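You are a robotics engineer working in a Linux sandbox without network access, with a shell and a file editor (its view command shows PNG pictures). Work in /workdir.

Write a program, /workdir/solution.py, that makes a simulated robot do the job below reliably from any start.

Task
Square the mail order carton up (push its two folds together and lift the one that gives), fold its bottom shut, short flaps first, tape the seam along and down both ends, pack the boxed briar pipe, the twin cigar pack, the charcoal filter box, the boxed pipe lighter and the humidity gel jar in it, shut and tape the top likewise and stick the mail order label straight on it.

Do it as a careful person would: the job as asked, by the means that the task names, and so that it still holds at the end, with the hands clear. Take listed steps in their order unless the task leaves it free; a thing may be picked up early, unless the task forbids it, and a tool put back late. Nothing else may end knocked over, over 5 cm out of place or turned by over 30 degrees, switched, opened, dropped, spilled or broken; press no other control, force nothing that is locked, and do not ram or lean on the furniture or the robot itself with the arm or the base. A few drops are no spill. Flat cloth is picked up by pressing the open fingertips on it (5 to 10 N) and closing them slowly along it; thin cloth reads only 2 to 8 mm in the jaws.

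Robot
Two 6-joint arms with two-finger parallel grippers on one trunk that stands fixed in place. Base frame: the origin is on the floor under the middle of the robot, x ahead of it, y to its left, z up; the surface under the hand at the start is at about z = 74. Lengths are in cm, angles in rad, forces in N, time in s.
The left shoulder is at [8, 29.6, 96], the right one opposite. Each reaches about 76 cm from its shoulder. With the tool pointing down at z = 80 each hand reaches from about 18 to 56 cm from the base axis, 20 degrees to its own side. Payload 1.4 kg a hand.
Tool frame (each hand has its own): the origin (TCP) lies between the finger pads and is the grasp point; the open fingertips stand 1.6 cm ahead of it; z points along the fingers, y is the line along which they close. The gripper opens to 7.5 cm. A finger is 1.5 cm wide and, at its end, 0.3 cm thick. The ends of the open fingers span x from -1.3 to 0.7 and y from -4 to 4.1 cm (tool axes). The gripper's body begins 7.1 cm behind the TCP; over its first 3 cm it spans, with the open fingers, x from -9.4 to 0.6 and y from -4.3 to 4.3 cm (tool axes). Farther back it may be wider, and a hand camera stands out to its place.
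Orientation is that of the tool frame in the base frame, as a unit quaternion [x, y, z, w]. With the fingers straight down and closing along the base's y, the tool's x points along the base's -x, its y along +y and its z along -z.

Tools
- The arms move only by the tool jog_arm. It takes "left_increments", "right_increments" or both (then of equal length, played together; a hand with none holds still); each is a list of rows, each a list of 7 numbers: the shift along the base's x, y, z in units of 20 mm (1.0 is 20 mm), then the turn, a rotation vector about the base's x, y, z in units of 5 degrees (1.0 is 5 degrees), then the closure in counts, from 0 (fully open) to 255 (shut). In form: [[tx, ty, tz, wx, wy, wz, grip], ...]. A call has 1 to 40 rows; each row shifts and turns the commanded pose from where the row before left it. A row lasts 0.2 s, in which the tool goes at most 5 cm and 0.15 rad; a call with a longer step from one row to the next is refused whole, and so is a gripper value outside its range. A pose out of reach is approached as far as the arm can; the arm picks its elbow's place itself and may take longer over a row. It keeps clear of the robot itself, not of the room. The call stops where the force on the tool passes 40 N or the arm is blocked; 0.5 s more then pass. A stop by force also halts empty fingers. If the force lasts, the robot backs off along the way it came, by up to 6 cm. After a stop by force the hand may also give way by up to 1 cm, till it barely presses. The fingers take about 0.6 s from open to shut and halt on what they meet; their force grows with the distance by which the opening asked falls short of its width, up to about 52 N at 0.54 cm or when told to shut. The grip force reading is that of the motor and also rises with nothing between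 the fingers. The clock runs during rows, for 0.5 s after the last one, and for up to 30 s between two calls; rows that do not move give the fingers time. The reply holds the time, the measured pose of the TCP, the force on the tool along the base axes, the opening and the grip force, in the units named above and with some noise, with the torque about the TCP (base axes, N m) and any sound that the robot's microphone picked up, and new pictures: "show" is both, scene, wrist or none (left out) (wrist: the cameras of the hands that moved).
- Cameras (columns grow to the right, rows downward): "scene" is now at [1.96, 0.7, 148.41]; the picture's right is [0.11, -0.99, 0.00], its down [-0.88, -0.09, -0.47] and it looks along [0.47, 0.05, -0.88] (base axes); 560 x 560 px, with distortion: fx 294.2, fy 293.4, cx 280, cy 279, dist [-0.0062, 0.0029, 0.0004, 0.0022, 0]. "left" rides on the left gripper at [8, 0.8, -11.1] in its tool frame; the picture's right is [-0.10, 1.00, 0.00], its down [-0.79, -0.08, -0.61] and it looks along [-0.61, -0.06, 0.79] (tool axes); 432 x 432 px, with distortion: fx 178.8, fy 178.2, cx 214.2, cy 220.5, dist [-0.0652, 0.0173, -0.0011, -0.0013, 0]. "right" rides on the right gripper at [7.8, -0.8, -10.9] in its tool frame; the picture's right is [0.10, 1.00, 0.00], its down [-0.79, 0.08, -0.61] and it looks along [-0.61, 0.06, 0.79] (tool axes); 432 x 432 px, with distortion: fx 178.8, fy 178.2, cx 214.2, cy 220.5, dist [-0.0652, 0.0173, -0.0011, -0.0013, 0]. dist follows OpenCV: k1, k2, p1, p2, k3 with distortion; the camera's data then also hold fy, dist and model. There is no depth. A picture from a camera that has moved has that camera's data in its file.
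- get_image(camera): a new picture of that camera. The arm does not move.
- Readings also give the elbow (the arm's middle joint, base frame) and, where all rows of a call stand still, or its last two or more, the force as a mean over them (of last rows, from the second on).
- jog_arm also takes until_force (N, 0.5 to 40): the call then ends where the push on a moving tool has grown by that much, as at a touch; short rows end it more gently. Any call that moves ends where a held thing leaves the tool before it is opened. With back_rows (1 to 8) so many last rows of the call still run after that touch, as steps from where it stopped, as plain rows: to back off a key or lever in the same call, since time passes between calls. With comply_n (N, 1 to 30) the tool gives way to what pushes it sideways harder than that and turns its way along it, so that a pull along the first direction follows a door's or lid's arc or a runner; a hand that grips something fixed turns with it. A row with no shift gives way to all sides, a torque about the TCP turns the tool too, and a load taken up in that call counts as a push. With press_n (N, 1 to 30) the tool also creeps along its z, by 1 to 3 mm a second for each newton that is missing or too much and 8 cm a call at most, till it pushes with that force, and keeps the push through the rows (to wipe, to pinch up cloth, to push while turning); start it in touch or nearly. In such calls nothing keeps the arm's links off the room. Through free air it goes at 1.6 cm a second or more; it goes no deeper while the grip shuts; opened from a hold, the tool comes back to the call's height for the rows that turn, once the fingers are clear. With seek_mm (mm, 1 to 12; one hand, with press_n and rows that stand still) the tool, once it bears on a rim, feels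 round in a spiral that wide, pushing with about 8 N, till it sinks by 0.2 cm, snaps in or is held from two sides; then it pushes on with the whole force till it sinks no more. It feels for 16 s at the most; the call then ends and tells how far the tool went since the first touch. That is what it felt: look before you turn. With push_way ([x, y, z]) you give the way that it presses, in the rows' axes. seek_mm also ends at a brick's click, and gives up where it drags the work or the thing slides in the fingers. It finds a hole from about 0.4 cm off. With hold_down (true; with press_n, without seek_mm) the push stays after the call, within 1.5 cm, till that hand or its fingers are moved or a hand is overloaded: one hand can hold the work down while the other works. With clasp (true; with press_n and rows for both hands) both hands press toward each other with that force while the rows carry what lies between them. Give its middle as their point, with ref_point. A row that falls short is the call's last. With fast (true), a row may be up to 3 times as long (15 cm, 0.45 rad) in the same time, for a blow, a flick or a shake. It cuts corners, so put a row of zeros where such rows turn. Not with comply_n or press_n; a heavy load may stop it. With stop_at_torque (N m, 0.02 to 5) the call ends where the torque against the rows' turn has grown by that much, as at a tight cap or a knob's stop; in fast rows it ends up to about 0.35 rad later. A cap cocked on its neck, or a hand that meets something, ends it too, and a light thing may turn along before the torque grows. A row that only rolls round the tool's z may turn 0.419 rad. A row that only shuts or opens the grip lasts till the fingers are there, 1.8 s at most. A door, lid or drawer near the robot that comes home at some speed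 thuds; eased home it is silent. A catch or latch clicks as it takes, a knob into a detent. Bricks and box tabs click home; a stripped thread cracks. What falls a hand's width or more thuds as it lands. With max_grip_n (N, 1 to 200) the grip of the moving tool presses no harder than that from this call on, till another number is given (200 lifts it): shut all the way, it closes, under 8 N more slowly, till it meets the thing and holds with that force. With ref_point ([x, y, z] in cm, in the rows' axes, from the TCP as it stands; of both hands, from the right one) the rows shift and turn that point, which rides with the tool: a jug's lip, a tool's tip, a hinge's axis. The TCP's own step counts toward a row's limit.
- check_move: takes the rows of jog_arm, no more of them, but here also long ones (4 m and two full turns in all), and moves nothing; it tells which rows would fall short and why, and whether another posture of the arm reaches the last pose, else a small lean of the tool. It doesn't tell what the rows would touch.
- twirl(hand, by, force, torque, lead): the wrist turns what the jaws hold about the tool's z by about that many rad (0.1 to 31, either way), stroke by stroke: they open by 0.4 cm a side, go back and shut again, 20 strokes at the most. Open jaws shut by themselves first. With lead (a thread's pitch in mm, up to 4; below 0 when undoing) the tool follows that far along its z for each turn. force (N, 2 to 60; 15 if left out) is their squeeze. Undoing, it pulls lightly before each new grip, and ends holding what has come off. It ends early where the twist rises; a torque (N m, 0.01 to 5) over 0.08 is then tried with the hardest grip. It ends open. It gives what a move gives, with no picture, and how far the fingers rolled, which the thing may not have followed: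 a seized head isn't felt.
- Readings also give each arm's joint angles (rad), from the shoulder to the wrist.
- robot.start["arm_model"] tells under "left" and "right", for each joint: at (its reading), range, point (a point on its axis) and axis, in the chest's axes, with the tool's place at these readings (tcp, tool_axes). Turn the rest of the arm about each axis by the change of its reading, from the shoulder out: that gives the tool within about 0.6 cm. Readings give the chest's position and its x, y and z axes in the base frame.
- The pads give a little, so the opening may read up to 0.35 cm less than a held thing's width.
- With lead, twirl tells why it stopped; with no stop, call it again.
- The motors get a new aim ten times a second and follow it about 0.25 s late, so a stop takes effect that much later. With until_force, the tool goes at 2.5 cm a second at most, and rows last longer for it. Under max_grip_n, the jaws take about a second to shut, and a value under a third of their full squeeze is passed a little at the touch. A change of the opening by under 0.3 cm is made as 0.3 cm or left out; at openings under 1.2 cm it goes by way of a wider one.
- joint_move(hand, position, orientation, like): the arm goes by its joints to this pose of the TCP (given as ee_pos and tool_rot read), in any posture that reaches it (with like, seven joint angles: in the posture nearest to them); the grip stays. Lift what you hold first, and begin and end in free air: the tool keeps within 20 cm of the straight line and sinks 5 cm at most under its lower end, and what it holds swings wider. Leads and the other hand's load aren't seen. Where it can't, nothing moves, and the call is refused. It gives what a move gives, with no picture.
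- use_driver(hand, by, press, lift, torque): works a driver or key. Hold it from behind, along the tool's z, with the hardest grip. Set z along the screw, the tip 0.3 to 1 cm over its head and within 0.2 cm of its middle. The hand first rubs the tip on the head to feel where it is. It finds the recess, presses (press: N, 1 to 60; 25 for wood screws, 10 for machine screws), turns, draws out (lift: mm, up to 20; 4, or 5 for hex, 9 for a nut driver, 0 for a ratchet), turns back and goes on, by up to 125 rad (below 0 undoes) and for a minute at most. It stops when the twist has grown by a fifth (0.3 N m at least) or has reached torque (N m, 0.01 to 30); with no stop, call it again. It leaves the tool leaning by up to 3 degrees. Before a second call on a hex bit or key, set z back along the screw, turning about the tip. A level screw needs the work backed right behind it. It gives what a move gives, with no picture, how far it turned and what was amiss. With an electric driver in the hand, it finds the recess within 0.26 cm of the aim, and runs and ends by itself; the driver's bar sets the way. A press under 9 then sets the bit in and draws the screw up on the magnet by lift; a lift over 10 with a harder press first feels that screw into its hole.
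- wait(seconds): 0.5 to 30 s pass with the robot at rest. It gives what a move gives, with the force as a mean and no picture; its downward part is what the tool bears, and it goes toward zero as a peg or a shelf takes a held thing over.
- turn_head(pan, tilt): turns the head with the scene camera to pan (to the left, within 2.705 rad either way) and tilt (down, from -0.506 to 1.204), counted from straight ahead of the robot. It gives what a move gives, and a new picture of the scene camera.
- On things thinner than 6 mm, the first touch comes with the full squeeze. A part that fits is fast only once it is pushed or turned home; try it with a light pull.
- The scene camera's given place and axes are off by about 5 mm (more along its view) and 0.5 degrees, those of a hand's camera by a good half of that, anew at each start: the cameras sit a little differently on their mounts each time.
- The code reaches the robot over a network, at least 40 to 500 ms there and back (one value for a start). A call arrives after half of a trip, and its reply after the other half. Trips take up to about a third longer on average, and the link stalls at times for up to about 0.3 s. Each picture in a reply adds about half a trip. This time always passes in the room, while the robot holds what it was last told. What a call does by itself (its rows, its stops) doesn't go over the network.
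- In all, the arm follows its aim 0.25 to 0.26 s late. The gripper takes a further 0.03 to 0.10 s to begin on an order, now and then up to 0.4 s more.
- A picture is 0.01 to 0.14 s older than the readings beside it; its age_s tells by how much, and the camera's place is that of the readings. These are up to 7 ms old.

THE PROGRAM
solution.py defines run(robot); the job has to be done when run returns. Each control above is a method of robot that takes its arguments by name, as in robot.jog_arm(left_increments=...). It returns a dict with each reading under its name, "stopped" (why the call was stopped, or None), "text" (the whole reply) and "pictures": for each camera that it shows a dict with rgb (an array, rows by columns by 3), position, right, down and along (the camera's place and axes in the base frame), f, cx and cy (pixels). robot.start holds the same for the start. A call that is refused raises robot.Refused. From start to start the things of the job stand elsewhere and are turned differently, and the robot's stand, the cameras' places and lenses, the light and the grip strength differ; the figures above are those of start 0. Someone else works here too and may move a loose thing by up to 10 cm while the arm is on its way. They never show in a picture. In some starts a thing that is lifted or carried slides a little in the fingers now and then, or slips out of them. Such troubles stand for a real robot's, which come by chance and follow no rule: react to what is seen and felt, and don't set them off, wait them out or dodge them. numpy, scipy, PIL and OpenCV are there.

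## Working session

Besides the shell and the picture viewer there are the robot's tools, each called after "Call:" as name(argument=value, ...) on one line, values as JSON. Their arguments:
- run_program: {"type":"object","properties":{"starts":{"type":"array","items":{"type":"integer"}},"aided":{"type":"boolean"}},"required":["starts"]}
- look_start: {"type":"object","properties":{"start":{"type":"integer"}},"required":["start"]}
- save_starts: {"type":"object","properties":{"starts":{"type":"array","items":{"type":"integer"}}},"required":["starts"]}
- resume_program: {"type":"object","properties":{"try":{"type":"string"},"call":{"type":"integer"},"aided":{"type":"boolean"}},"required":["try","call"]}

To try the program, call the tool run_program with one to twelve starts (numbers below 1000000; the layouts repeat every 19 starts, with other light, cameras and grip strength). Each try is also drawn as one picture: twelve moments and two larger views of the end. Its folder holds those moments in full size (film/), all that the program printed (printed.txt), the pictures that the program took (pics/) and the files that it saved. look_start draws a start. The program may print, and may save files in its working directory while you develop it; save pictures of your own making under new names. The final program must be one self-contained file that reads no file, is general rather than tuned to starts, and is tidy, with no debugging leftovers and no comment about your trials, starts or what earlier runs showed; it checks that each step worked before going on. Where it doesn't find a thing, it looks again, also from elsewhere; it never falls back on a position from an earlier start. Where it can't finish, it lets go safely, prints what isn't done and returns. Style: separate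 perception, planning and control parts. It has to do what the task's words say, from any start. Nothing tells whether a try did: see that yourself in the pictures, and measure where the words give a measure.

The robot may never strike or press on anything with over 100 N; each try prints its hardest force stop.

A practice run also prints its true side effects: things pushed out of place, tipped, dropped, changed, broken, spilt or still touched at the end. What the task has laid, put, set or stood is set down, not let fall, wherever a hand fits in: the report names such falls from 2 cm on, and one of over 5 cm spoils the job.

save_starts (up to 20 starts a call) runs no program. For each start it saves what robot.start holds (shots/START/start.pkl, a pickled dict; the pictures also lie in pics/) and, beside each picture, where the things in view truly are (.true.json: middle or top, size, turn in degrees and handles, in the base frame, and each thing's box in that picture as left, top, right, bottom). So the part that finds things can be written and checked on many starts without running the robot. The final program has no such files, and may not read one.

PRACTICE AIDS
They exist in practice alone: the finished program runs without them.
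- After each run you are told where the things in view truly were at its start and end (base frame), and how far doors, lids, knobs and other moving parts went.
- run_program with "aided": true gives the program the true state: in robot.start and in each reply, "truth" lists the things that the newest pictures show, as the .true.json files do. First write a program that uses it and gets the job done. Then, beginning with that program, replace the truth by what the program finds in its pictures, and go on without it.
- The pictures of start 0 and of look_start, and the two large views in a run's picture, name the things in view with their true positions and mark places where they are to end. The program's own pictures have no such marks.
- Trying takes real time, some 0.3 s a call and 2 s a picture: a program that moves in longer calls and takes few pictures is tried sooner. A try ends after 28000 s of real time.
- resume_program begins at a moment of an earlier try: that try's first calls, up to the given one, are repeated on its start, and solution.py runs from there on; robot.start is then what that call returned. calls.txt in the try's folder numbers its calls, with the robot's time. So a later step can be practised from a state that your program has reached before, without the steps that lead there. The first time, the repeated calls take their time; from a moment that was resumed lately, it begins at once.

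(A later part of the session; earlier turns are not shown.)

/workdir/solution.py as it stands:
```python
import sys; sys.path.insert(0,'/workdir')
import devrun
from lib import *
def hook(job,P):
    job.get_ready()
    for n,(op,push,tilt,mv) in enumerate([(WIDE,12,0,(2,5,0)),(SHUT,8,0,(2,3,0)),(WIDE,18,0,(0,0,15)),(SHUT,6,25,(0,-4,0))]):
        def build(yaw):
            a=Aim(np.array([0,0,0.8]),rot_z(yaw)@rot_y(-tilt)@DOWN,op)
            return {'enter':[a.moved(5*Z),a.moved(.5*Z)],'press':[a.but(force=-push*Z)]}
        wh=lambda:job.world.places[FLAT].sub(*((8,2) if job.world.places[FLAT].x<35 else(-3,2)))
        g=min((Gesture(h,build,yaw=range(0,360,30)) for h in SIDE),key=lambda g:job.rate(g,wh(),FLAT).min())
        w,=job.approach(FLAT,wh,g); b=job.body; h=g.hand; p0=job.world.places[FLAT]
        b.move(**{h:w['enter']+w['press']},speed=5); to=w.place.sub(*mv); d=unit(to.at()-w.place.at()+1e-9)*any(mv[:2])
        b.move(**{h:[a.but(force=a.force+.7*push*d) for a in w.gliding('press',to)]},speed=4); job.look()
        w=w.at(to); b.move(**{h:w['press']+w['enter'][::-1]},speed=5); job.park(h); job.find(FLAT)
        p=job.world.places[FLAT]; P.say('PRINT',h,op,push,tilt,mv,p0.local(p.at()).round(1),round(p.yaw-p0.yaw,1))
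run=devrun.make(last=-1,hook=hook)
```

```bash
cd /workdir && ls && wc -l src/*.py && cat mk.sh
```

```text
__pycache__
body.pkl
calq.pkl
cam.py
dev.py
devrun.py
dry.py
dv.py
e.py
ed.py
end.sh
fitgun.py
fitk.py
from.sh
hand.py
idf.py
idf2.py
idf3.py
kin.py
kv.py
lay.py
lg.sh
lib.py
m.py
mk.sh
mont.py
o.sh
ov.py
pics
pr.sh
probe.pkl
rd.py
rp.py
runs
s10.py
s11.py
s12.py
s13.py
s14.py
s2.py
s3.py
s4.py
s5.py
s6.py
s7.py
s8.py
s9.py
scenes.pkl
search1.py
shots
solution.py
src
src_069
start0
t.py
t1.py
t2.py
t3.py
t4.py
t5.py
t6.py
t7.py
t8.py
t9.py
tc.py
tc2.py
tc3.pkl
tc3.py
tcal.py
tch.py
tconf.py
tcost.py
tdraw.py
tdry.py
tfind.py
tgap.py
tlay.py
tmv.py
tp.py
tp.sh
tplan.py
tq.py
tstage.py
tsurv.py
tv.py
twhy.py
v
worlds.pkl
wr.pkl
wr.py
   152 src/10_geometry.py
   168 src/15_arm.py
   237 src/20_vision.py
   180 src/25_things.py
    76 src/30_calibration.py
   164 src/35_world.py
   179 src/40_planning.py
   321 src/45_gestures.py
   242 src/50_layout.py
   226 src/60_control.py
   228 src/70_skills.py
   410 src/80_job.py
  2583 total
#!/bin/bash
printf "import sys; sys.path.insert(0,'/workdir')\nimport devrun\nrun=devrun.make($1)\n" > /workdir/solution.py
```

```bash
cd /workdir && cat src/50_layout.py
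```

```text
# ======================================================================================
# Planning: the layout of the work
# ======================================================================================

BOTTOM, TOP = "bottom", "top"
CLOSED, AJAR = (90, 90, 90, 90), (40, 86, 44, 86)
OPENED_SHEAR = 48
# The carton slides into its taping place as its long flaps are pressed shut.
PRESSING_OFFSET = {BOTTOM: (2.2, -2.0, 6), TOP: (0.5, -0.8, 2)}
DEEPEST_FOLD, SPRING_BACK = {BOTTOM: 140, TOP: 110}, 0.53
ORIGIN = Place(0, 0, 0, 0)
BLOCK = corners((-WIDTH / 2, WIDTH / 2), (-LENGTH / 2, LENGTH / 2), (0, WALL + FLAP))
LYING_BLOCK = corners((-WALL / 2 - FLAP, WALL / 2), (-LENGTH / 2, LENGTH / 2), (0, WIDTH))


def standing(place, end):
    """The square carton that stands with the given end up and open."""
    return Carton(place, lower=CLOSED if end == TOP else (0, 0, 0, 0))


@functools.lru_cache(maxsize=None)
def slot_grasp(name):
    """The left hand's grasps, each at the cost of fitting the hand into the carton at the good's slot."""
    gesture, carton = grasp(LEFT, name), standing(ORIGIN, TOP)
    balls, rooms = hand_balls(SIDE[LEFT], SHAPES[name].size[1] + 1), []
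    for style in range(len(gesture.ways)):
        aims = gesture.way(style, ORIGIN.sub(*SLOTS[name]))["set"]
        rooms.append((gaps(np.array([aim.tcp + balls[:, :3] @ aim.axes.T for aim in aims]), carton.solids) - balls[:, 3]).min())
    return gesture.only(costs=gesture.costs + shortfall(np.array(rooms) + 0.3, 1.0))


def packing_grasp(name, arm, carton):
    """The grasps with which a good can be set into its slot, and for each how the good is turned there."""
    gesture, slot = grasp(LEFT, name), carton.place.sub(*SLOTS[name])
    turns = np.unique([style["yaw"] for style in gesture.styles])
    costs = np.array([gesture.only("set").rate(arm, slot.sub(yaw=yaw), TRUNK, carton.solids) for yaw in turns])
    return gesture.only("enter", costs=costs.min(0) * (1 + 4 * (costs.min(0) > costs.min() + 1))), turns[costs.argmin(0)]


def flap_lift(carton):
    """The gesture that stands the lying carton up, its frame, and that frame's offset from the new place."""
    back, height = carton.height - WALL / 2, WIDTH * sind(carton.shear) + 1.5 * BOARD
    return lift_flap(back, height), carton.place.sub(left=-WIDTH * cosd(carton.shear)), WIDTH / 2 + 0.2 - back - height


def beside_tape_gun(gesture, arms, rim):
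    """A gesture of the left hand, at the cost of staying clear of the gun's run. Arms that push need more room."""
    run, pressing = run_tape(gun_grip()), gesture is press_long_flaps()
    early = [("press", 1.0, ("enter", "first wall", "first half"))]
    late = [("enter", 2.5, ("second half",)), ("press", 4.5, ("second edge", "second wall", "cut", "leave"))]
    for part, margin, meanwhile in early if pressing else late:
        centres, radii = run.only(*meanwhile).swept(arms[RIGHT], rim, 0)
        gesture = gesture.only("enter", costs=gesture.only(part).rate(arms[LEFT], rim, other=(centres, radii + margin * (radii > 0))))
    return gesture


def near(place):
    return lambda spot: norm(spot.at() - place.at()) / 60 + abs(spot.yaw - place.yaw) / 200


class Layout:
    """Where the carton is opened, set up, folded, taped and laid down, and the room that this takes."""

    def __init__(self, world, arms):
        self.world, self.arms = world, arms
        self.setting, self.folding, self.taping, self.berths, self.busy = {}, {}, {}, {}, []
        for end in (BOTTOM, TOP):
            rim = (0, 0, 0, standing(ORIGIN, end).height)
            gestures = [hold_far_flap().only("rest"), pinch_near_flap(), fold_short_flap(RIGHT, DEEPEST_FOLD[end]),
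                        bridge_short_flaps(), draw_far_flap()]
            self.folding[end] = self.reserve([BLOCK], range(0, 31, 5), [(gesture, rim) for gesture in gestures])
            demands = [(hold_far_flap(), rim), (fold_short_flap(LEFT, DEEPEST_FOLD[end]), rim)]
            demands += [(slot_grasp(name).only("set"), slot) for name, slot in SLOTS.items() if end == TOP]
            self.setting[end] = self.reserve([BLOCK], range(-30, 31, 5), demands, bias=near(self.folding[end]))
            before = (*PRESSING_OFFSET[end], rim[3])
            demands = [(pinch_near_flap().only("rest", "leave"), before), (press_long_flaps(), before),
                       *((run_tape(gun_grip()), np.add(rim, (0, 0, turned, 0))) for turned in (0, 5 if end == BOTTOM else 2))]
            demands += {BOTTOM: [(tongs(hand).only("enter"), ()) for hand in SIDE],
                        TOP: [(carry_label().only("lay", "rub"), np.add(rim, LABEL_SPOT))]}[end]
            blocks = [BLOCK, *ORIGIN.sub(*PRESSING_OFFSET[end]).put([BLOCK])]
            self.taping[end] = self.reserve(blocks, range(40, 59 if end == BOTTOM else 62, 3), demands, functools.partial(self.steadying, end), bias=self.crossing)
        lift = self.lift_to_setting(Carton(ORIGIN, lying=True, lower=CLOSED), TOP)
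        demands = [(tongs(hand).only("lower", costs=tongs(hand).only("enter").rate(arms[hand], self.taping[BOTTOM])), ())
                   for hand in SIDE] + [(lift, ())]
        self.lying = self.reserve([LYING_BLOCK], range(-10, 41, 10), demands, bias=near(self.taping[BOTTOM].toward(self.setting[TOP], 0.5)))
        self.opening = self.reserve_for_opening(world.places[FLAT])
        for name in (CIGARS, PIPE):
            self.berths[name] = self.reserve_berth(name)

    def crossing(self, spot):
        """The cost of a seam that points at the left arm, so that the tape gun ends its run there."""
        return 1.2 * shortfall(spot.local(self.arms[LEFT].shoulder)[0] + 4, 20)

    def steadying(self, end, spot):
        return beside_tape_gun(steady_carton(), self.arms, standing(spot.sub(yaw=-3), end).rim).costs.min()

    def room_for_goods(self, spots):
        return TABLE_SIZE[1] / 2 - self.world.table.local(np.array([spot.at() for spot in spots]))[:, 1]

    def reserve(self, blocks, yaws, demands, extra=None, support=None, bias=None):
        spots, obstacles = spots_around(np.arange(34, 52, 2), np.arange(-24, 13, 2), yaws), self.world.obstacles(but=(FLAT, *GOODS))
        costs = footing(self.world, spots, blocks, obstacles, support=support)
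        for name in GOODS:
            costs += [0.15 * (gaps(self.world.places[name].at(), spot.put(blocks)) < 6) for spot in spots]
        costs += 0.5 * shortfall(self.room_for_goods(spots), 48)
        if bias:
            costs += [bias(spot) for spot in spots]
        place, _ = choose_place(spots, costs, demands, self.arms, obstacles, extra)
        self.keep_clear(place.put(blocks), [(gesture, place.sub(*offset)) for gesture, offset in demands])
        return place

    def lift_to_setting(self, carton, end):
        """The lift of the lying carton, at the cost of setting it down in its place."""
        rim, obstacles = standing(self.setting[end], end).rim, self.world.obstacles(but=(FLAT, *GOODS))
        return flap_lift(carton)[0].only(costs=hold_far_flap().only("rest").rate(self.arms[RIGHT], rim, obstacles))

    def reserve_for_opening(self, flat):
        lying = Carton(ORIGIN, lying=True, shear=OPENED_SHEAR)
        lift, (_, start, ahead) = self.lift_to_setting(lying, BOTTOM), flap_lift(lying)
        demands = [(push_fold(hand).only("enter", "brace", "crack", "open", "leave"), ()) for hand in SIDE] + [(lift, tuple(start))]
        sheet, back = SHAPES[FLAT].bounds, lying.height - WALL / 2
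        obstacles, near_by = self.world.obstacles(but=(FLAT, *GOODS)), self.world.bounds(but=(FLAT, *GOODS))

        def on_the_way(spot):
            stations = [flat.toward(spot, part) for part in np.linspace(0, 1, 7)]
            costs = [np.max([drag(hand, True).rate(self.arms[hand], station, obstacles) for station in stations[::3]], 0) for hand in SIDE]
            return np.min(costs, 1).sum() + 2 * shortfall(min(gaps(*station.put([filled(sheet, 1.5)]), near_by).min() for station in stations[1:]), 1.0)

        place = self.reserve(sheet, range(-30, 21, 5), demands, on_the_way, corners((-6, back), (-12, 12), (0,)), bias=near(flat))
        edge = corners((back - 6, back), (-LENGTH / 2, LENGTH), (3, 5))
        sweep = [place.sub(*start).toward(self.setting[BOTTOM].sub(ahead), part).put([edge])[0] for part in np.linspace(0.2, 1, 5)]
        self.keep_clear(sweep + flat.toward(place, 0.5).put(sheet) + self.setting[BOTTOM].sub(left=5).put([BLOCK]))
        return place

    def keep_clear(self, boxes, gestures=()):
        points = filled(boxes, 2.5)
        self.busy.append(np.c_[points, np.full(len(points), 1.0)])
        for gesture, place in gestures:
            arm = self.arms[gesture.hand]
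            style = gesture.rate(arm, place, self.world.obstacles(but=(FLAT, *GOODS))).argmin()
            self.busy.append(np.c_[gesture.swept(arm, place, style)])

    def staging_spots(self, name):
        spots = spots_around(np.arange(20, 68, 2.5), np.arange(4, 62, 2.5), (0,) if name == JAR else range(-90, 90, 30))
        return [spot for spot in spots if self.world.room_on_table(spot.at()) > 3]

    def reserve_berth(self, name):
        """Keeps room for a long box, from where it can be packed."""
        spots, obstacles = [self.world.places[name]] + self.staging_spots(name), self.world.obstacles(but=(FLAT, *GOODS))
        costs = 3 * self.hindrance(name, spots) + footing(self.world, spots, SHAPES[name].bounds, obstacles)
        costs[1:] += 0.3 + self.room_for_goods(spots[1:]) / 100
        obstacles += self.setting[TOP].put([BLOCK])
        return choose_place(spots, costs, [(self.grasp_for_packing(name), ())], self.arms, obstacles)[0]

    def hindrance(self, name, spots):
        """How much a good is in the way of the work, or of another good's berth, on each spot."""
        berths = [filled(spot.put(SHAPES[other].bounds), 2.5) for other, spot in self.berths.items() if other != name]
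        balls = np.vstack(self.busy + [np.pad(points, ((0, 0), (0, 1))) for points in berths])
        balls = balls[balls[:, 2] - balls[:, 3] < TABLE_Z + 7]
        return np.array([shortfall((gaps(balls[:, :3], spot.put(SHAPES[name].bounds)) - balls[:, 3]).min(), 3.0) for spot in spots])

    def grasp_for_packing(self, name):
        return packing_grasp(name, self.arms[LEFT], standing(self.setting[TOP], TOP))[0]

    def is_aside(self, name):
        return self.hindrance(name, [self.world.places[name]])[0] < 0.4

    def is_handy(self, name):
        """Whether a good can be packed from where it lies."""
        gesture, obstacles = self.grasp_for_packing(name), self.world.obstacles(but=(FLAT, name)) + self.setting[TOP].put([BLOCK])
        return gesture.rate(self.arms[LEFT], self.world.places[name], obstacles).min() < gesture.costs.min() + 0.7

    def plan_shift(self, name, gesture, spots, costs, next_gesture, slack=DOABLE):
        """A spot to which the gesture can carry a thing, and at which the next gesture is done well."""
        arm, obstacles = self.arms[gesture.hand], self.world.obstacles(but=(name,), carton=True)
        taken = gesture.only(costs=gesture.rate(arm, self.world.places[name], obstacles))
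        if taken.costs.min() > DOABLE:
            return None
        if spots[0].z > TABLE_Z:
            obstacles = self.world.obstacles(but=(name, FLAT))
        costs = costs + footing(self.world, spots, SHAPES[name].bounds, obstacles, room=3.2)
        spot, cost = choose_place(spots, costs, [(taken, ()), (next_gesture, ())], self.arms, obstacles)
        if cost > taken.costs.min() + next_gesture.costs.min() + slack:
            return None
        return gesture.only(costs=gesture.rate(arm, spot, obstacles)), spot

    def plan_staging(self, name):
        """Puts a good aside, if the carton is still flat, and best where it is handy for packing."""
        place, take, early = self.world.places[name], grasp(LEFT, name, level=False).only("enter"), FLAT in self.world.places
        spots = self.staging_spots(name)
        costs = 3 * early * self.hindrance(name, spots) + [norm(spot.at() - place.at()) / 300 for spot in spots]
        plan = self.plan_shift(name, take, spots, costs, self.grasp_for_packing(name), slack=0.9)
        if plan or early and self.is_aside(name):
            return plan
        slack = 3 * self.hindrance(name, [place])[0] if early else DOABLE
        return self.plan_shift(name, take, spots, costs, take if early else self.grasp_for_packing(name), slack)

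    def plan_handover(self, name):
        """The right hand lays a good on the flat carton, within the left one's reach."""
        if FLAT not in self.world.places:
            return None
        spots = spots_around(range(-4, 9, 3), range(-10, 9, 3), (0,) if name == JAR else range(-90, 90, 30))
        spots = [self.world.places[FLAT].sub(*spot, up=0.9) for spot in spots]
        return self.plan_shift(name, grasp(RIGHT, name, level=False).only("enter"), spots, 0, grasp(LEFT, name).only("enter"))

    def is_in_reach(self, name):
        obstacles = self.world.obstacles(but=(name,), carton=True)
        return grasp(LEFT, name, level=False).only("enter").rate(self.arms[LEFT], self.world.places[name], obstacles).min() < DOABLE

    def plan_rake(self, name):
        """The gesture that draws a good nearer, and its frame."""
        place, plans = self.world.places[name], []
        for hand, turned in itertools.product(SIDE, range(-45, 46, 15)):
            toward = replace(place, yaw=heading(place.at() - self.arms[hand].shoulder) + turned)
            length, width, height = SHAPES[name].size
            askew = 0 if name == JAR else toward.yaw - place.yaw
            gesture = rake(hand, 0.5 / max(abs(cosd(askew)) / length, abs(sind(askew)) / width), height)
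            cost = gesture.rate(self.arms[hand], toward, self.world.obstacles(but=(name,), carton=True)).min()
            drawn = [Place(*(toward.at(-way)[:2]), place.yaw) for way in (2, 4)]
            cost += 0.1 * footing(self.world, drawn, SHAPES[name].bounds, self.world.obstacles(but=(name,)), room=1).sum()
            plans.append((cost + 0.5 * abs(cosd(askew)) + 0.3 * (hand == RIGHT), gesture, toward))
        return min(plans, key=lambda plan: plan[0])[1:]

    def plan_labelling(self, peeling):
        """The carton's place for being labelled, if the ways to hold the label have the given costs."""
        carton, obstacles = self.world.carton, self.world.obstacles()
        laying, offset = carry_label().only("lay", "rub", costs=peeling), np.add(LABEL_SPOT, (0, 0, 0, carton.height))
        spots = spots_around(np.arange(34, 52, 2), np.arange(-30, 13, 2), range(30, 96, 5))
        costs = footing(self.world, spots, [BLOCK], obstacles) + [near(carton.place)(spot) for spot in spots]
        demands = [(laying, offset)] + [(drag(hand, False).only(costs=drag(hand, False).rate(self.arms[hand], carton.rim)),
                                         (0, 0, 0, carton.height)) for hand in SIDE]
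        spot, cost = choose_place(spots, costs, demands, self.arms, obstacles)
        return spot if cost + 0.4 < laying.rate(self.arms[RIGHT], carton.place.sub(*offset), obstacles).min() else carton.place

    def plan_gun_turn(self):
        """Turns the gun so that the hand can take it as it has to for taping."""
        gun = self.world.places[GUN]
        spots = spots_around(gun.x + np.arange(-12, 7, 2), gun.y + np.arange(-10, 9, 2), gun.yaw + np.arange(0, 91, 6))
        away = np.array([norm(spot.at() - gun.at()) / 60 + (spot.yaw - gun.yaw) / 300 for spot in spots])
        return self.plan_shift(GUN, take_gun(False), spots, away + self.hindrance(GUN, spots), take_gun(True))
```

```bash
cd /workdir && cat src/80_job.py
```

```text
# ======================================================================================
# The job
# ======================================================================================

class Job(Worker):
    def __init__(self, robot):
        super().__init__(robot)
        self.layout = self.gun_rest = self.label_style = None
        self.used = set()

    def steps(self):
        """The job's parts, each with the steps that it takes."""
        step = functools.partial
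        folds = self.fold_left_flap, self.fold_right_flap, self.fold_near_flap, self.fold_far_flap
        return {"look round": [self.get_ready], "make room": [self.lay_out, *[self.make_room] * 2],
                "square the carton up": [self.bring_to_opening, self.square_up],
                "fold the bottom shut": [step(fold, BOTTOM) for fold in (self.stand_up, *folds)],
                "tape the bottom": [step(self.tape, BOTTOM)],
                "turn the carton over": [self.lay_down, step(self.stand_up, TOP)],
                **{f"pack the {name}": [step(self.pack, name)] for name in SLOTS},
                "fold the top shut": [step(fold, TOP) for fold in folds], "tape the top": [step(self.tape, TOP)],
                "stick the label on": [self.peel_label, self.stick_label], "put the tape gun back": [self.return_gun]}

    def attempt(self, step):
        """Tries a step up to four times; after trouble it lets go and looks what is where."""
        self.doubts.clear()
        for tries_left in (3, 2, 1, 0):
            self.chosen.clear()
            try:
                return step()
            except Trouble as trouble:
                print(f"Trouble: {trouble}.")
                self.doubts.update(self.chosen.values())
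                self.let_go()
                if not tries_left:
                    raise
                self.take_stock()

    def take_stock(self):
        if self.world.carton:
            self.find_carton(loose=1 if self.world.carton.shear > 80 else 10)
        for name in [name for name in SHAPES if name not in {LEAFLET, *self.world.places, *self.used}]:
            if name in GOODS and self.world.carton and self.lies_inside(name):
                self.used.add(name)
            else:
                self.find(name)

    def lies_inside(self, name):
        self.approach(CARTON, self.rim, look_inside())
        inside = any(shows_inside(view, name, self.world.carton) for view in self.look(LEFT))
        self.park(LEFT)
        return inside

    def note(self, **changes):
        self.world.carton = self.world.carton.but(**changes)

    def lay_out(self):
        self.layout, self.gun_rest = Layout(self.world, self.arms), self.world.places[GUN]

    def make_room(self):
        for name in sorted(GOODS, key=lambda name: norm(self.world.places[name].at() - self.arms[LEFT].shoulder)):
            if not (self.layout.is_aside(name) and self.layout.is_handy(name)):
                self.stage(name)

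    def stage(self, name):
        """Brings a good into the left hand's reach, and then to a better spot."""
        for _ in range(4):
            if self.layout.is_in_reach(name):
                break
            plan = self.layout.plan_handover(name)
            if plan:
                self.shift(name, *plan)
                self.park(*SIDE)
                break
            self.draw_nearer(name)
        plan = self.layout.plan_staging(name)
        if plan:
            self.shift(name, *plan)
            self.park(*SIDE)
            self.find(name)

    def draw_nearer(self, name):
        gesture, toward = self.layout.plan_rake(name)
        way, = self.approach(name, lambda: replace(self.world.places[name], yaw=toward.yaw), gesture)
        self.body.move(**{gesture.hand: way["enter"]}, speed=6)
        self.body.settle(gesture.hand)
        self.body.move(**{gesture.hand: way["draw"] + way["leave"]}, speed=5)
        self.park(*SIDE)
        self.find(name)

    def bring_to_opening(self):
        place = self.layout.opening
        if not self.world.places[FLAT].is_near(place, 2.5, 6):
            self.drag_to(FLAT, lambda: self.world.places[FLAT], place)
            self.world.places[FLAT] = place
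            self.park(*SIDE)
            self.find(FLAT)
            expect(self.world.places[FLAT].is_near(place, 2.5, 6), "the flat carton is not in its place")

    def finger_span(self):
        return norm(self.body.left.pose().point - self.body.right.pose().point)

    def square_up(self):
        if self.world.carton and self.world.carton.shear < 8:
            self.world.places[FLAT], self.world.carton = self.world.carton.place, None
        if self.world.carton:
            left, right = self.approach(CARTON, lambda: self.world.carton.place, *(
                push_fold(hand, round(self.world.carton.shear)).only("enter", "land", "open") for hand in SIDE))
            self.body.move(left["enter"] + left["land"], right["enter"] + right["land"], speed=5)
        else:
            self.bring_to_opening()
            left, right = self.crack_folds()
            self.world.carton = Carton(left.place, lying=True, shear=20)
            self.used.add(FLAT)
        self.guesses = [self.world.carton.but(shear=OPENED_SHEAR)]
        self.body.move(left["crack"][-1:] + left["open"], right["crack"][-1:] + right["open"], speed=7, hold=10)
        self.body.move(left["leave"], right["leave"], speed=6)
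        self.note(shear=OPENED_SHEAR)
        self.guesses = [self.world.carton.but(shear=20)]
        self.find_carton(loose=15)
        expect(self.world.carton.shear > 38, "the carton has not opened")

    def crack_folds(self):
        """Pushes the folds together, harder each time, until the right one gives and rises."""
        left, right = self.approach(FLAT, lambda: self.world.places[FLAT], *(
            push_fold(hand).only("enter", "land", "brace", "open") for hand in SIDE))
        self.body.move(left["enter"], right["enter"], speed=5)
        self.body.settle(*SIDE)
        self.body.move(left["land"], right["land"], speed=5)
        del self.world.places[FLAT]
        for push_left, push_right, hold in zip(left["push"], right["push"], itertools.count(4, 6)):
            self.expect_folds_held()
            self.body.move(left["brace"] + [push_left], right["brace"] + [push_right], hold=hold)
            self.expect_folds_held()
            self.body.move(left["crack"], right["crack"], speed=6, hold=2)
            if self.finger_span() < LENGTH + WIDTH - 1.7:
                return left, right
        self.body.move(left["land"][::-1], right["land"][::-1], speed=5)
        raise Trouble("the folds did not give")

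    def expect_folds_held(self):
        expect(self.finger_span() > LENGTH + WIDTH - 3, "the fingers have slid over the folds")

    def stand_up(self, end):
        """Swings the lying carton up by a flap."""
        carton, target, hand = self.world.carton, self.layout.setting[end], self.body.right
        if not carton.lying:
            return
        start, = self.approach(CARTON, lambda: flap_lift(self.world.carton)[1], self.layout.lift_to_setting(carton, end))
        self.body.move(right=start["enter"], speed=6)
        self.body.move(right=start["hook"], speed=4, hold=3)
        self.body.move(right=start["raise"], speed=6, hold=3)
        expect(0.1 < hand.width < 1, "the flap is not in the fingers")
        parts = np.linspace(0, 1, len(start["swing"]))
        ways = [start.at(start.place.toward(target.sub(flap_lift(carton)[2]), part)) for part in parts]
        middle = target.sub(WIDTH / 2 * (1 - sind(carton.shear)), WIDTH / 2 * cosd(carton.shear))
        hand.cargo = Cargo.of([], ways[-1]["set"][-1], CARTON_WEIGHT, middle.at(up=carton.height - WALL / 2))
        self.guesses = [carton.but(place=middle, lying=lying) for lying in (False, True)]
        self.body.move(right=[way["swing"][k] for k, way in enumerate(ways)], speed=8)
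        hand.cargo = Cargo()
        self.body.move(right=ways[-1]["set"], speed=5)
        for _ in range(3):
            leaning = target.local(target.at() + hand.miss)[0]
            if abs(leaning) > 0.35:
                self.body.move(right=hand.aim.moved(target.at(2.5 * leaning) - target.at()), speed=5)
                middle = middle.sub(2.5 * leaning)
        self.note(place=middle, lying=False)
        self.guesses, self.pinched[RIGHT] = [], hold_far_flap().way(start.style, self.rim())
        self.release(RIGHT)
        self.find_carton(loose=8 if end == BOTTOM else 1)

    def glide(self, hand, place):
        """Draws the carton to another place by the flap that a hand holds."""
        way = self.pinched[hand]
        rim = replace(place, z=way.place.z)
        aims = way.gliding("rest", rim)
        self.body.move(**{hand: [aim.but(force=2.5 * Z) for aim in aims] + aims[-1:]}, speed=6)
        self.note(place=place)
        self.pinched[hand] = way.at(rim)

    def push_against_hold(self, hand, aims, **options):
        """Moves a hand, while the other one, which holds the carton, takes up its push."""
        holder = self.other(hand)
        self.body.move(**{hand: aims, holder.name: [holder.aim.but(force=holder.aim.force * Z - aim.force * (0.8, 0.8, 0))
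                                                    for aim in aims]}, **options)

    def push_flap(self, gesture):
        """Goes on as the flap gives, and pushes harder where it rubs."""
        hand, holder = self.body.hands[gesture.hand], self.other(gesture.hand)
        way, = self.approach(CARTON, self.rim, gesture)
        self.body.move(**{hand.name: way["enter"]}, speed=7)
        for aim in way["fold"]:
            for more in (0, 3, 6):
                self.push_against_hold(hand.name, [aim.but(force=aim.force + more * unit(aim.force))], speed=5)
                lag = (holder.miss * (1, 1, 0) - hand.miss) @ unit(aim.force)
                if lag < 1.2:
                    break
            if lag > 3:
                break
        self.push_against_hold(hand.name, way["leave"] if lag < 3 else way["leave"][-1:])
        expect(lag < 2, "a flap did not fold")

    def fold_left_flap(self, end):
        """The first flap also holds the walls square."""
        place = self.layout.folding[end]
        costs = hold_far_flap().only("rest").rate(self.arms[RIGHT], standing(place, end).rim, self.world.obstacles())
        self.pinch(hold_far_flap().only("enter", costs=costs))
        self.guesses = [self.world.carton]
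        self.push_flap(fold_short_flap(LEFT, DEEPEST_FOLD[end], min(self.world.carton.shear, 90)))
        self.note(shear=88, upper=(0, 0, 0, SPRING_BACK * DEEPEST_FOLD[end]))
        self.glide(RIGHT, place)
        expect(self.see_carton(), "the carton is not square")

    def hold_near_flap(self):
        return self.pinch(pinch_near_flap(max(round(self.world.carton.upper[0]), 0)))

    def fold_right_flap(self, end):
        self.hold_near_flap()
        self.release(RIGHT)
        self.push_flap(fold_short_flap(RIGHT, DEEPEST_FOLD[end]))
        self.note(upper=(0, SPRING_BACK * DEEPEST_FOLD[end]) * 2)

    def fold_near_flap(self, end):
        """The right hand holds the short flaps down until the near flap lies over them."""
        pinch = self.hold_near_flap()
        bridge, = self.approach(CARTON, self.rim, bridge_short_flaps())
        self.body.move(right=bridge["enter"] + bridge["press"], speed=5)
        self.body.move(pinch["half"], speed=5)
        folded = norm(self.body.left.miss) < 2.5
        self.body.move(right=bridge["leave"], speed=8)
        expect(folded, f"the near {end} flap did not fold")
        self.body.move(pinch["fold"], speed=5)
        self.note(upper=(50, 86, 0, 86))

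    def fold_far_flap(self, end):
        self.body.move(self.hold_near_flap()["fold"][-1], speed=5)
        self.push_flap(draw_far_flap())
        self.note(upper=AJAR)
        self.park(RIGHT)
        self.bring_to_taping(end)
        expect(min(self.world.carton.upper) > 25, "the long flaps are not folded")

    def bring_to_taping(self, end):
        carton, place = self.world.carton, self.layout.taping[end].sub(*PRESSING_OFFSET[end])
        if LEFT in self.pinched or carton.upper[0] < 60 and not carton.place.is_near(place, 3.5, 7):
            self.body.move(self.hold_near_flap()["rest"], speed=5)
            self.glide(LEFT, place)
            self.release(LEFT)
            self.find_carton()
        elif carton.upper[0] >= 60 and not carton.place.is_near(self.layout.taping[end], 3.5, 7):
            self.slide(self.layout.taping[end])

    def slide(self, place):
        """Takes the shut carton to another place."""
        self.drag_to(CARTON, self.rim, self.world.carton.but(place=place).rim)
        self.guesses = [self.world.carton]
        self.note(place=place)
        self.find_carton()

    def fetch_gun(self):
        self.find(GUN)
        if self.rate(take_gun(True), self.world.places[GUN], GUN).min() > 0.6:
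            plan = self.layout.plan_gun_turn()
            if plan:
                self.shift(GUN, *plan)
        self.pick(GUN, take_gun(True))

    def hold_shut(self):
        press, = self.approach(CARTON, self.rim, beside_tape_gun(press_long_flaps(), self.arms, self.rim()))
        self.body.move(press["enter"], speed=6)
        for aim in press["press"]:
            self.body.move(aim, speed=3)
            if self.body.left.miss[2] > 1.2:
                self.body.move([aim.moved(press.place.at(left=slide) - press.place.at()) for slide in (2.5, -2.5, 0)], speed=4)
        expect(abs(self.body.left.miss[2]) < 1.5, "the long flaps are not held shut")
        self.note(upper=CLOSED)
        return press

    def roll_tape(self, way, *parts):
        """Runs the gun on, and tells whether tape was heard to come off the roll."""
        rips = self.body.heard.count("rip")
        for part in parts:
            self.body.move(right=way[part], speed=4)
        return self.body.heard.count("rip") > rips

    def is_tape_cut(self):
        return "rip" not in self.body.heard.split("snap")[-1]

    def set_down(self, hand, spot=None):
        """Tape that still ties the gun to the carton is first torn, by rolling it backward down the wall."""
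        if not self.is_tape_cut():
            with contextlib.suppress(Trouble):
                way, = self.approach(CARTON, self.rim, run_tape(gun_grip()).only("enter"))
                self.body.move(right=(way["enter"] + way["first wall"][:-1])[::-1], speed=4)
            self.body.heard = ""
        super().set_down(hand, spot)

    def mount_edge(self, way):
        """Sets the roller on the top just past the wall, which it has felt; farther in if it slides off."""
        wall = way.place.sub(left=max(way.place.local(way.place.at() + self.body.right.miss)[1] - 0.4, 0))
        for inward in (0, 1.5, 3):
            self.body.move(right=way.at(wall)["first edge"] + way.at(wall.sub(left=inward))["landing"], speed=4)
            if self.body.right.miss[2] > -1.4:
                break

    def tape(self, end):
        self.bring_to_taping(end)
        self.fetch_gun()
        press = self.hold_shut()
        way, = self.approach(CARTON, self.rim, run_tape(gun_grip()).only("enter"))
        laid = [self.roll_tape(way, "enter", "first wall")]
        self.mount_edge(way)
        laid += [self.roll_tape(way, "first half")]
        self.body.move(press["leave"])
        steady, = self.approach(CARTON, self.rim, beside_tape_gun(steady_carton(), self.arms, self.rim()))
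        way = way.at(self.rim())
        laid += [self.roll_tape(way, "second half")]
        self.body.move(steady["press"], speed=5)
        self.roll_tape(way, "second edge")
        laid += [self.roll_tape(way, "second wall", "cut", "leave"), self.is_tape_cut()]
        self.body.move(steady["leave"])
        self.park(LEFT)
        self.set_down(RIGHT)
        self.guesses = [self.world.carton.but(upper=AJAR)]
        self.find_carton()
        laid += [min(self.world.carton.upper) > 75, shows_tape(*self.look(), self.rim())]
        expect(all(laid), f"the {end} is not taped from end to end")

    def lay_down(self):
        """Lets the carton swing onto its side."""
        if self.world.carton.lying:
            return
        place = self.layout.lying
        left, right = self.approach(CARTON, lambda: self.world.carton.place, *(
            tongs(hand).only("enter", costs=tongs(hand).only("lower").rate(self.arms[hand], place)) for hand in SIDE))
        self.body.move(left["enter"] + left["lift"], right["enter"] + right["lift"], speed=6)
        left, right = left.at(place), right.at(place)
        self.guesses, self.world.carton = [self.world.carton], Carton(place, lying=True, lower=CLOSED)
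        self.body.move(left["lower"], right["lower"], speed=6)
        self.body.move(left["leave"], right["leave"], speed=6)
        self.find_carton()
        expect(self.world.carton.lying, "the carton does not lie on its side")

    def pack(self, name):
        if name in self.used:
            return
        if not self.layout.is_handy(name):
            self.stage(name)
        gesture, turns = packing_grasp(name, self.arms[LEFT], self.world.carton)
        style = self.pick(name, gesture)
        way, = self.approach(CARTON, lambda: self.world.carton.place.sub(*SLOTS[name]).sub(yaw=turns[style]),
                             gesture.in_style(style).only("carry"))
        self.put(LEFT, way["set"])
        expect(any(shows_inside(view, name, self.world.carton) for view in self.look(LEFT)), f"the {name} is not seen in the carton")
        self.used.add(name)
        self.find_carton()

    def label_spot(self):
        return self.rim().sub(*LABEL_SPOT)

    def label_supply(self):
        return self.world.places[FEEDER].sub(up=FEEDER_HEIGHT)

    def peel_label(self):
        if self.label_style is not None and not shows_label(*self.look(), self.label_supply()):
            return
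        self.find(FEEDER)
        peeling = carry_label().only("enter", "peel")
        place = self.layout.plan_labelling(peeling.rate(self.arms[RIGHT], self.label_supply(), self.world.obstacles((FEEDER,))))
        if not place.is_near(self.world.carton.place, 1, 3):
            self.slide(place)
        way, = self.approach(FEEDER, self.label_supply, peeling.only(costs=self.rate(carry_label().only("lay", "rub"), self.label_spot())))
        self.body.move(right=way["enter"], speed=5)
        self.body.settle(RIGHT)
        self.body.grip(RIGHT)
        self.label_style = way.style
        self.body.move(right=way["peel"], speed=4)
        expect(not shows_label(self.look(RIGHT)[1], way.place), "the label is still on the feeder")

    def stick_label(self):
        if not fit_label(*self.look(), self.label_spot()):
            way, = self.approach(CARTON, self.label_spot, carry_label().in_style(self.label_style).only("lay"))
            self.body.move(right=way["lay"], speed=4)
            self.body.settle(RIGHT)
            for aim in way["pin"]:
                self.body.move(right=aim, speed=3, hold=1)
            self.body.move(right=way["rub"] + way["leave"], speed=5)
            self.find_carton()
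        label = fit_label(*self.look(), self.label_spot())
        expect(label and label.is_near(self.label_spot(), 4, 10), "the label is not straight on the carton")

    def return_gun(self):
        self.find(GUN)
        if not self.world.places[GUN].is_near(self.gun_rest, 3, 20):
            self.shift(GUN, take_gun(False).only(costs=self.rate(take_gun(False), self.gun_rest, GUN)), self.gun_rest)
        self.park(*SIDE)


def run(robot):
    job = Job(robot)
    parts = job.steps()
    for done, steps in enumerate(parts.values()):
        try:
            for step in steps:
                job.attempt(step)
        except (Trouble, robot.Refused) as trouble:
            print(f"Stopped: {trouble}. Not done: {'; '.join(list(parts)[done:])}.")
            return
    print("The carton is packed, taped and labelled.")
```

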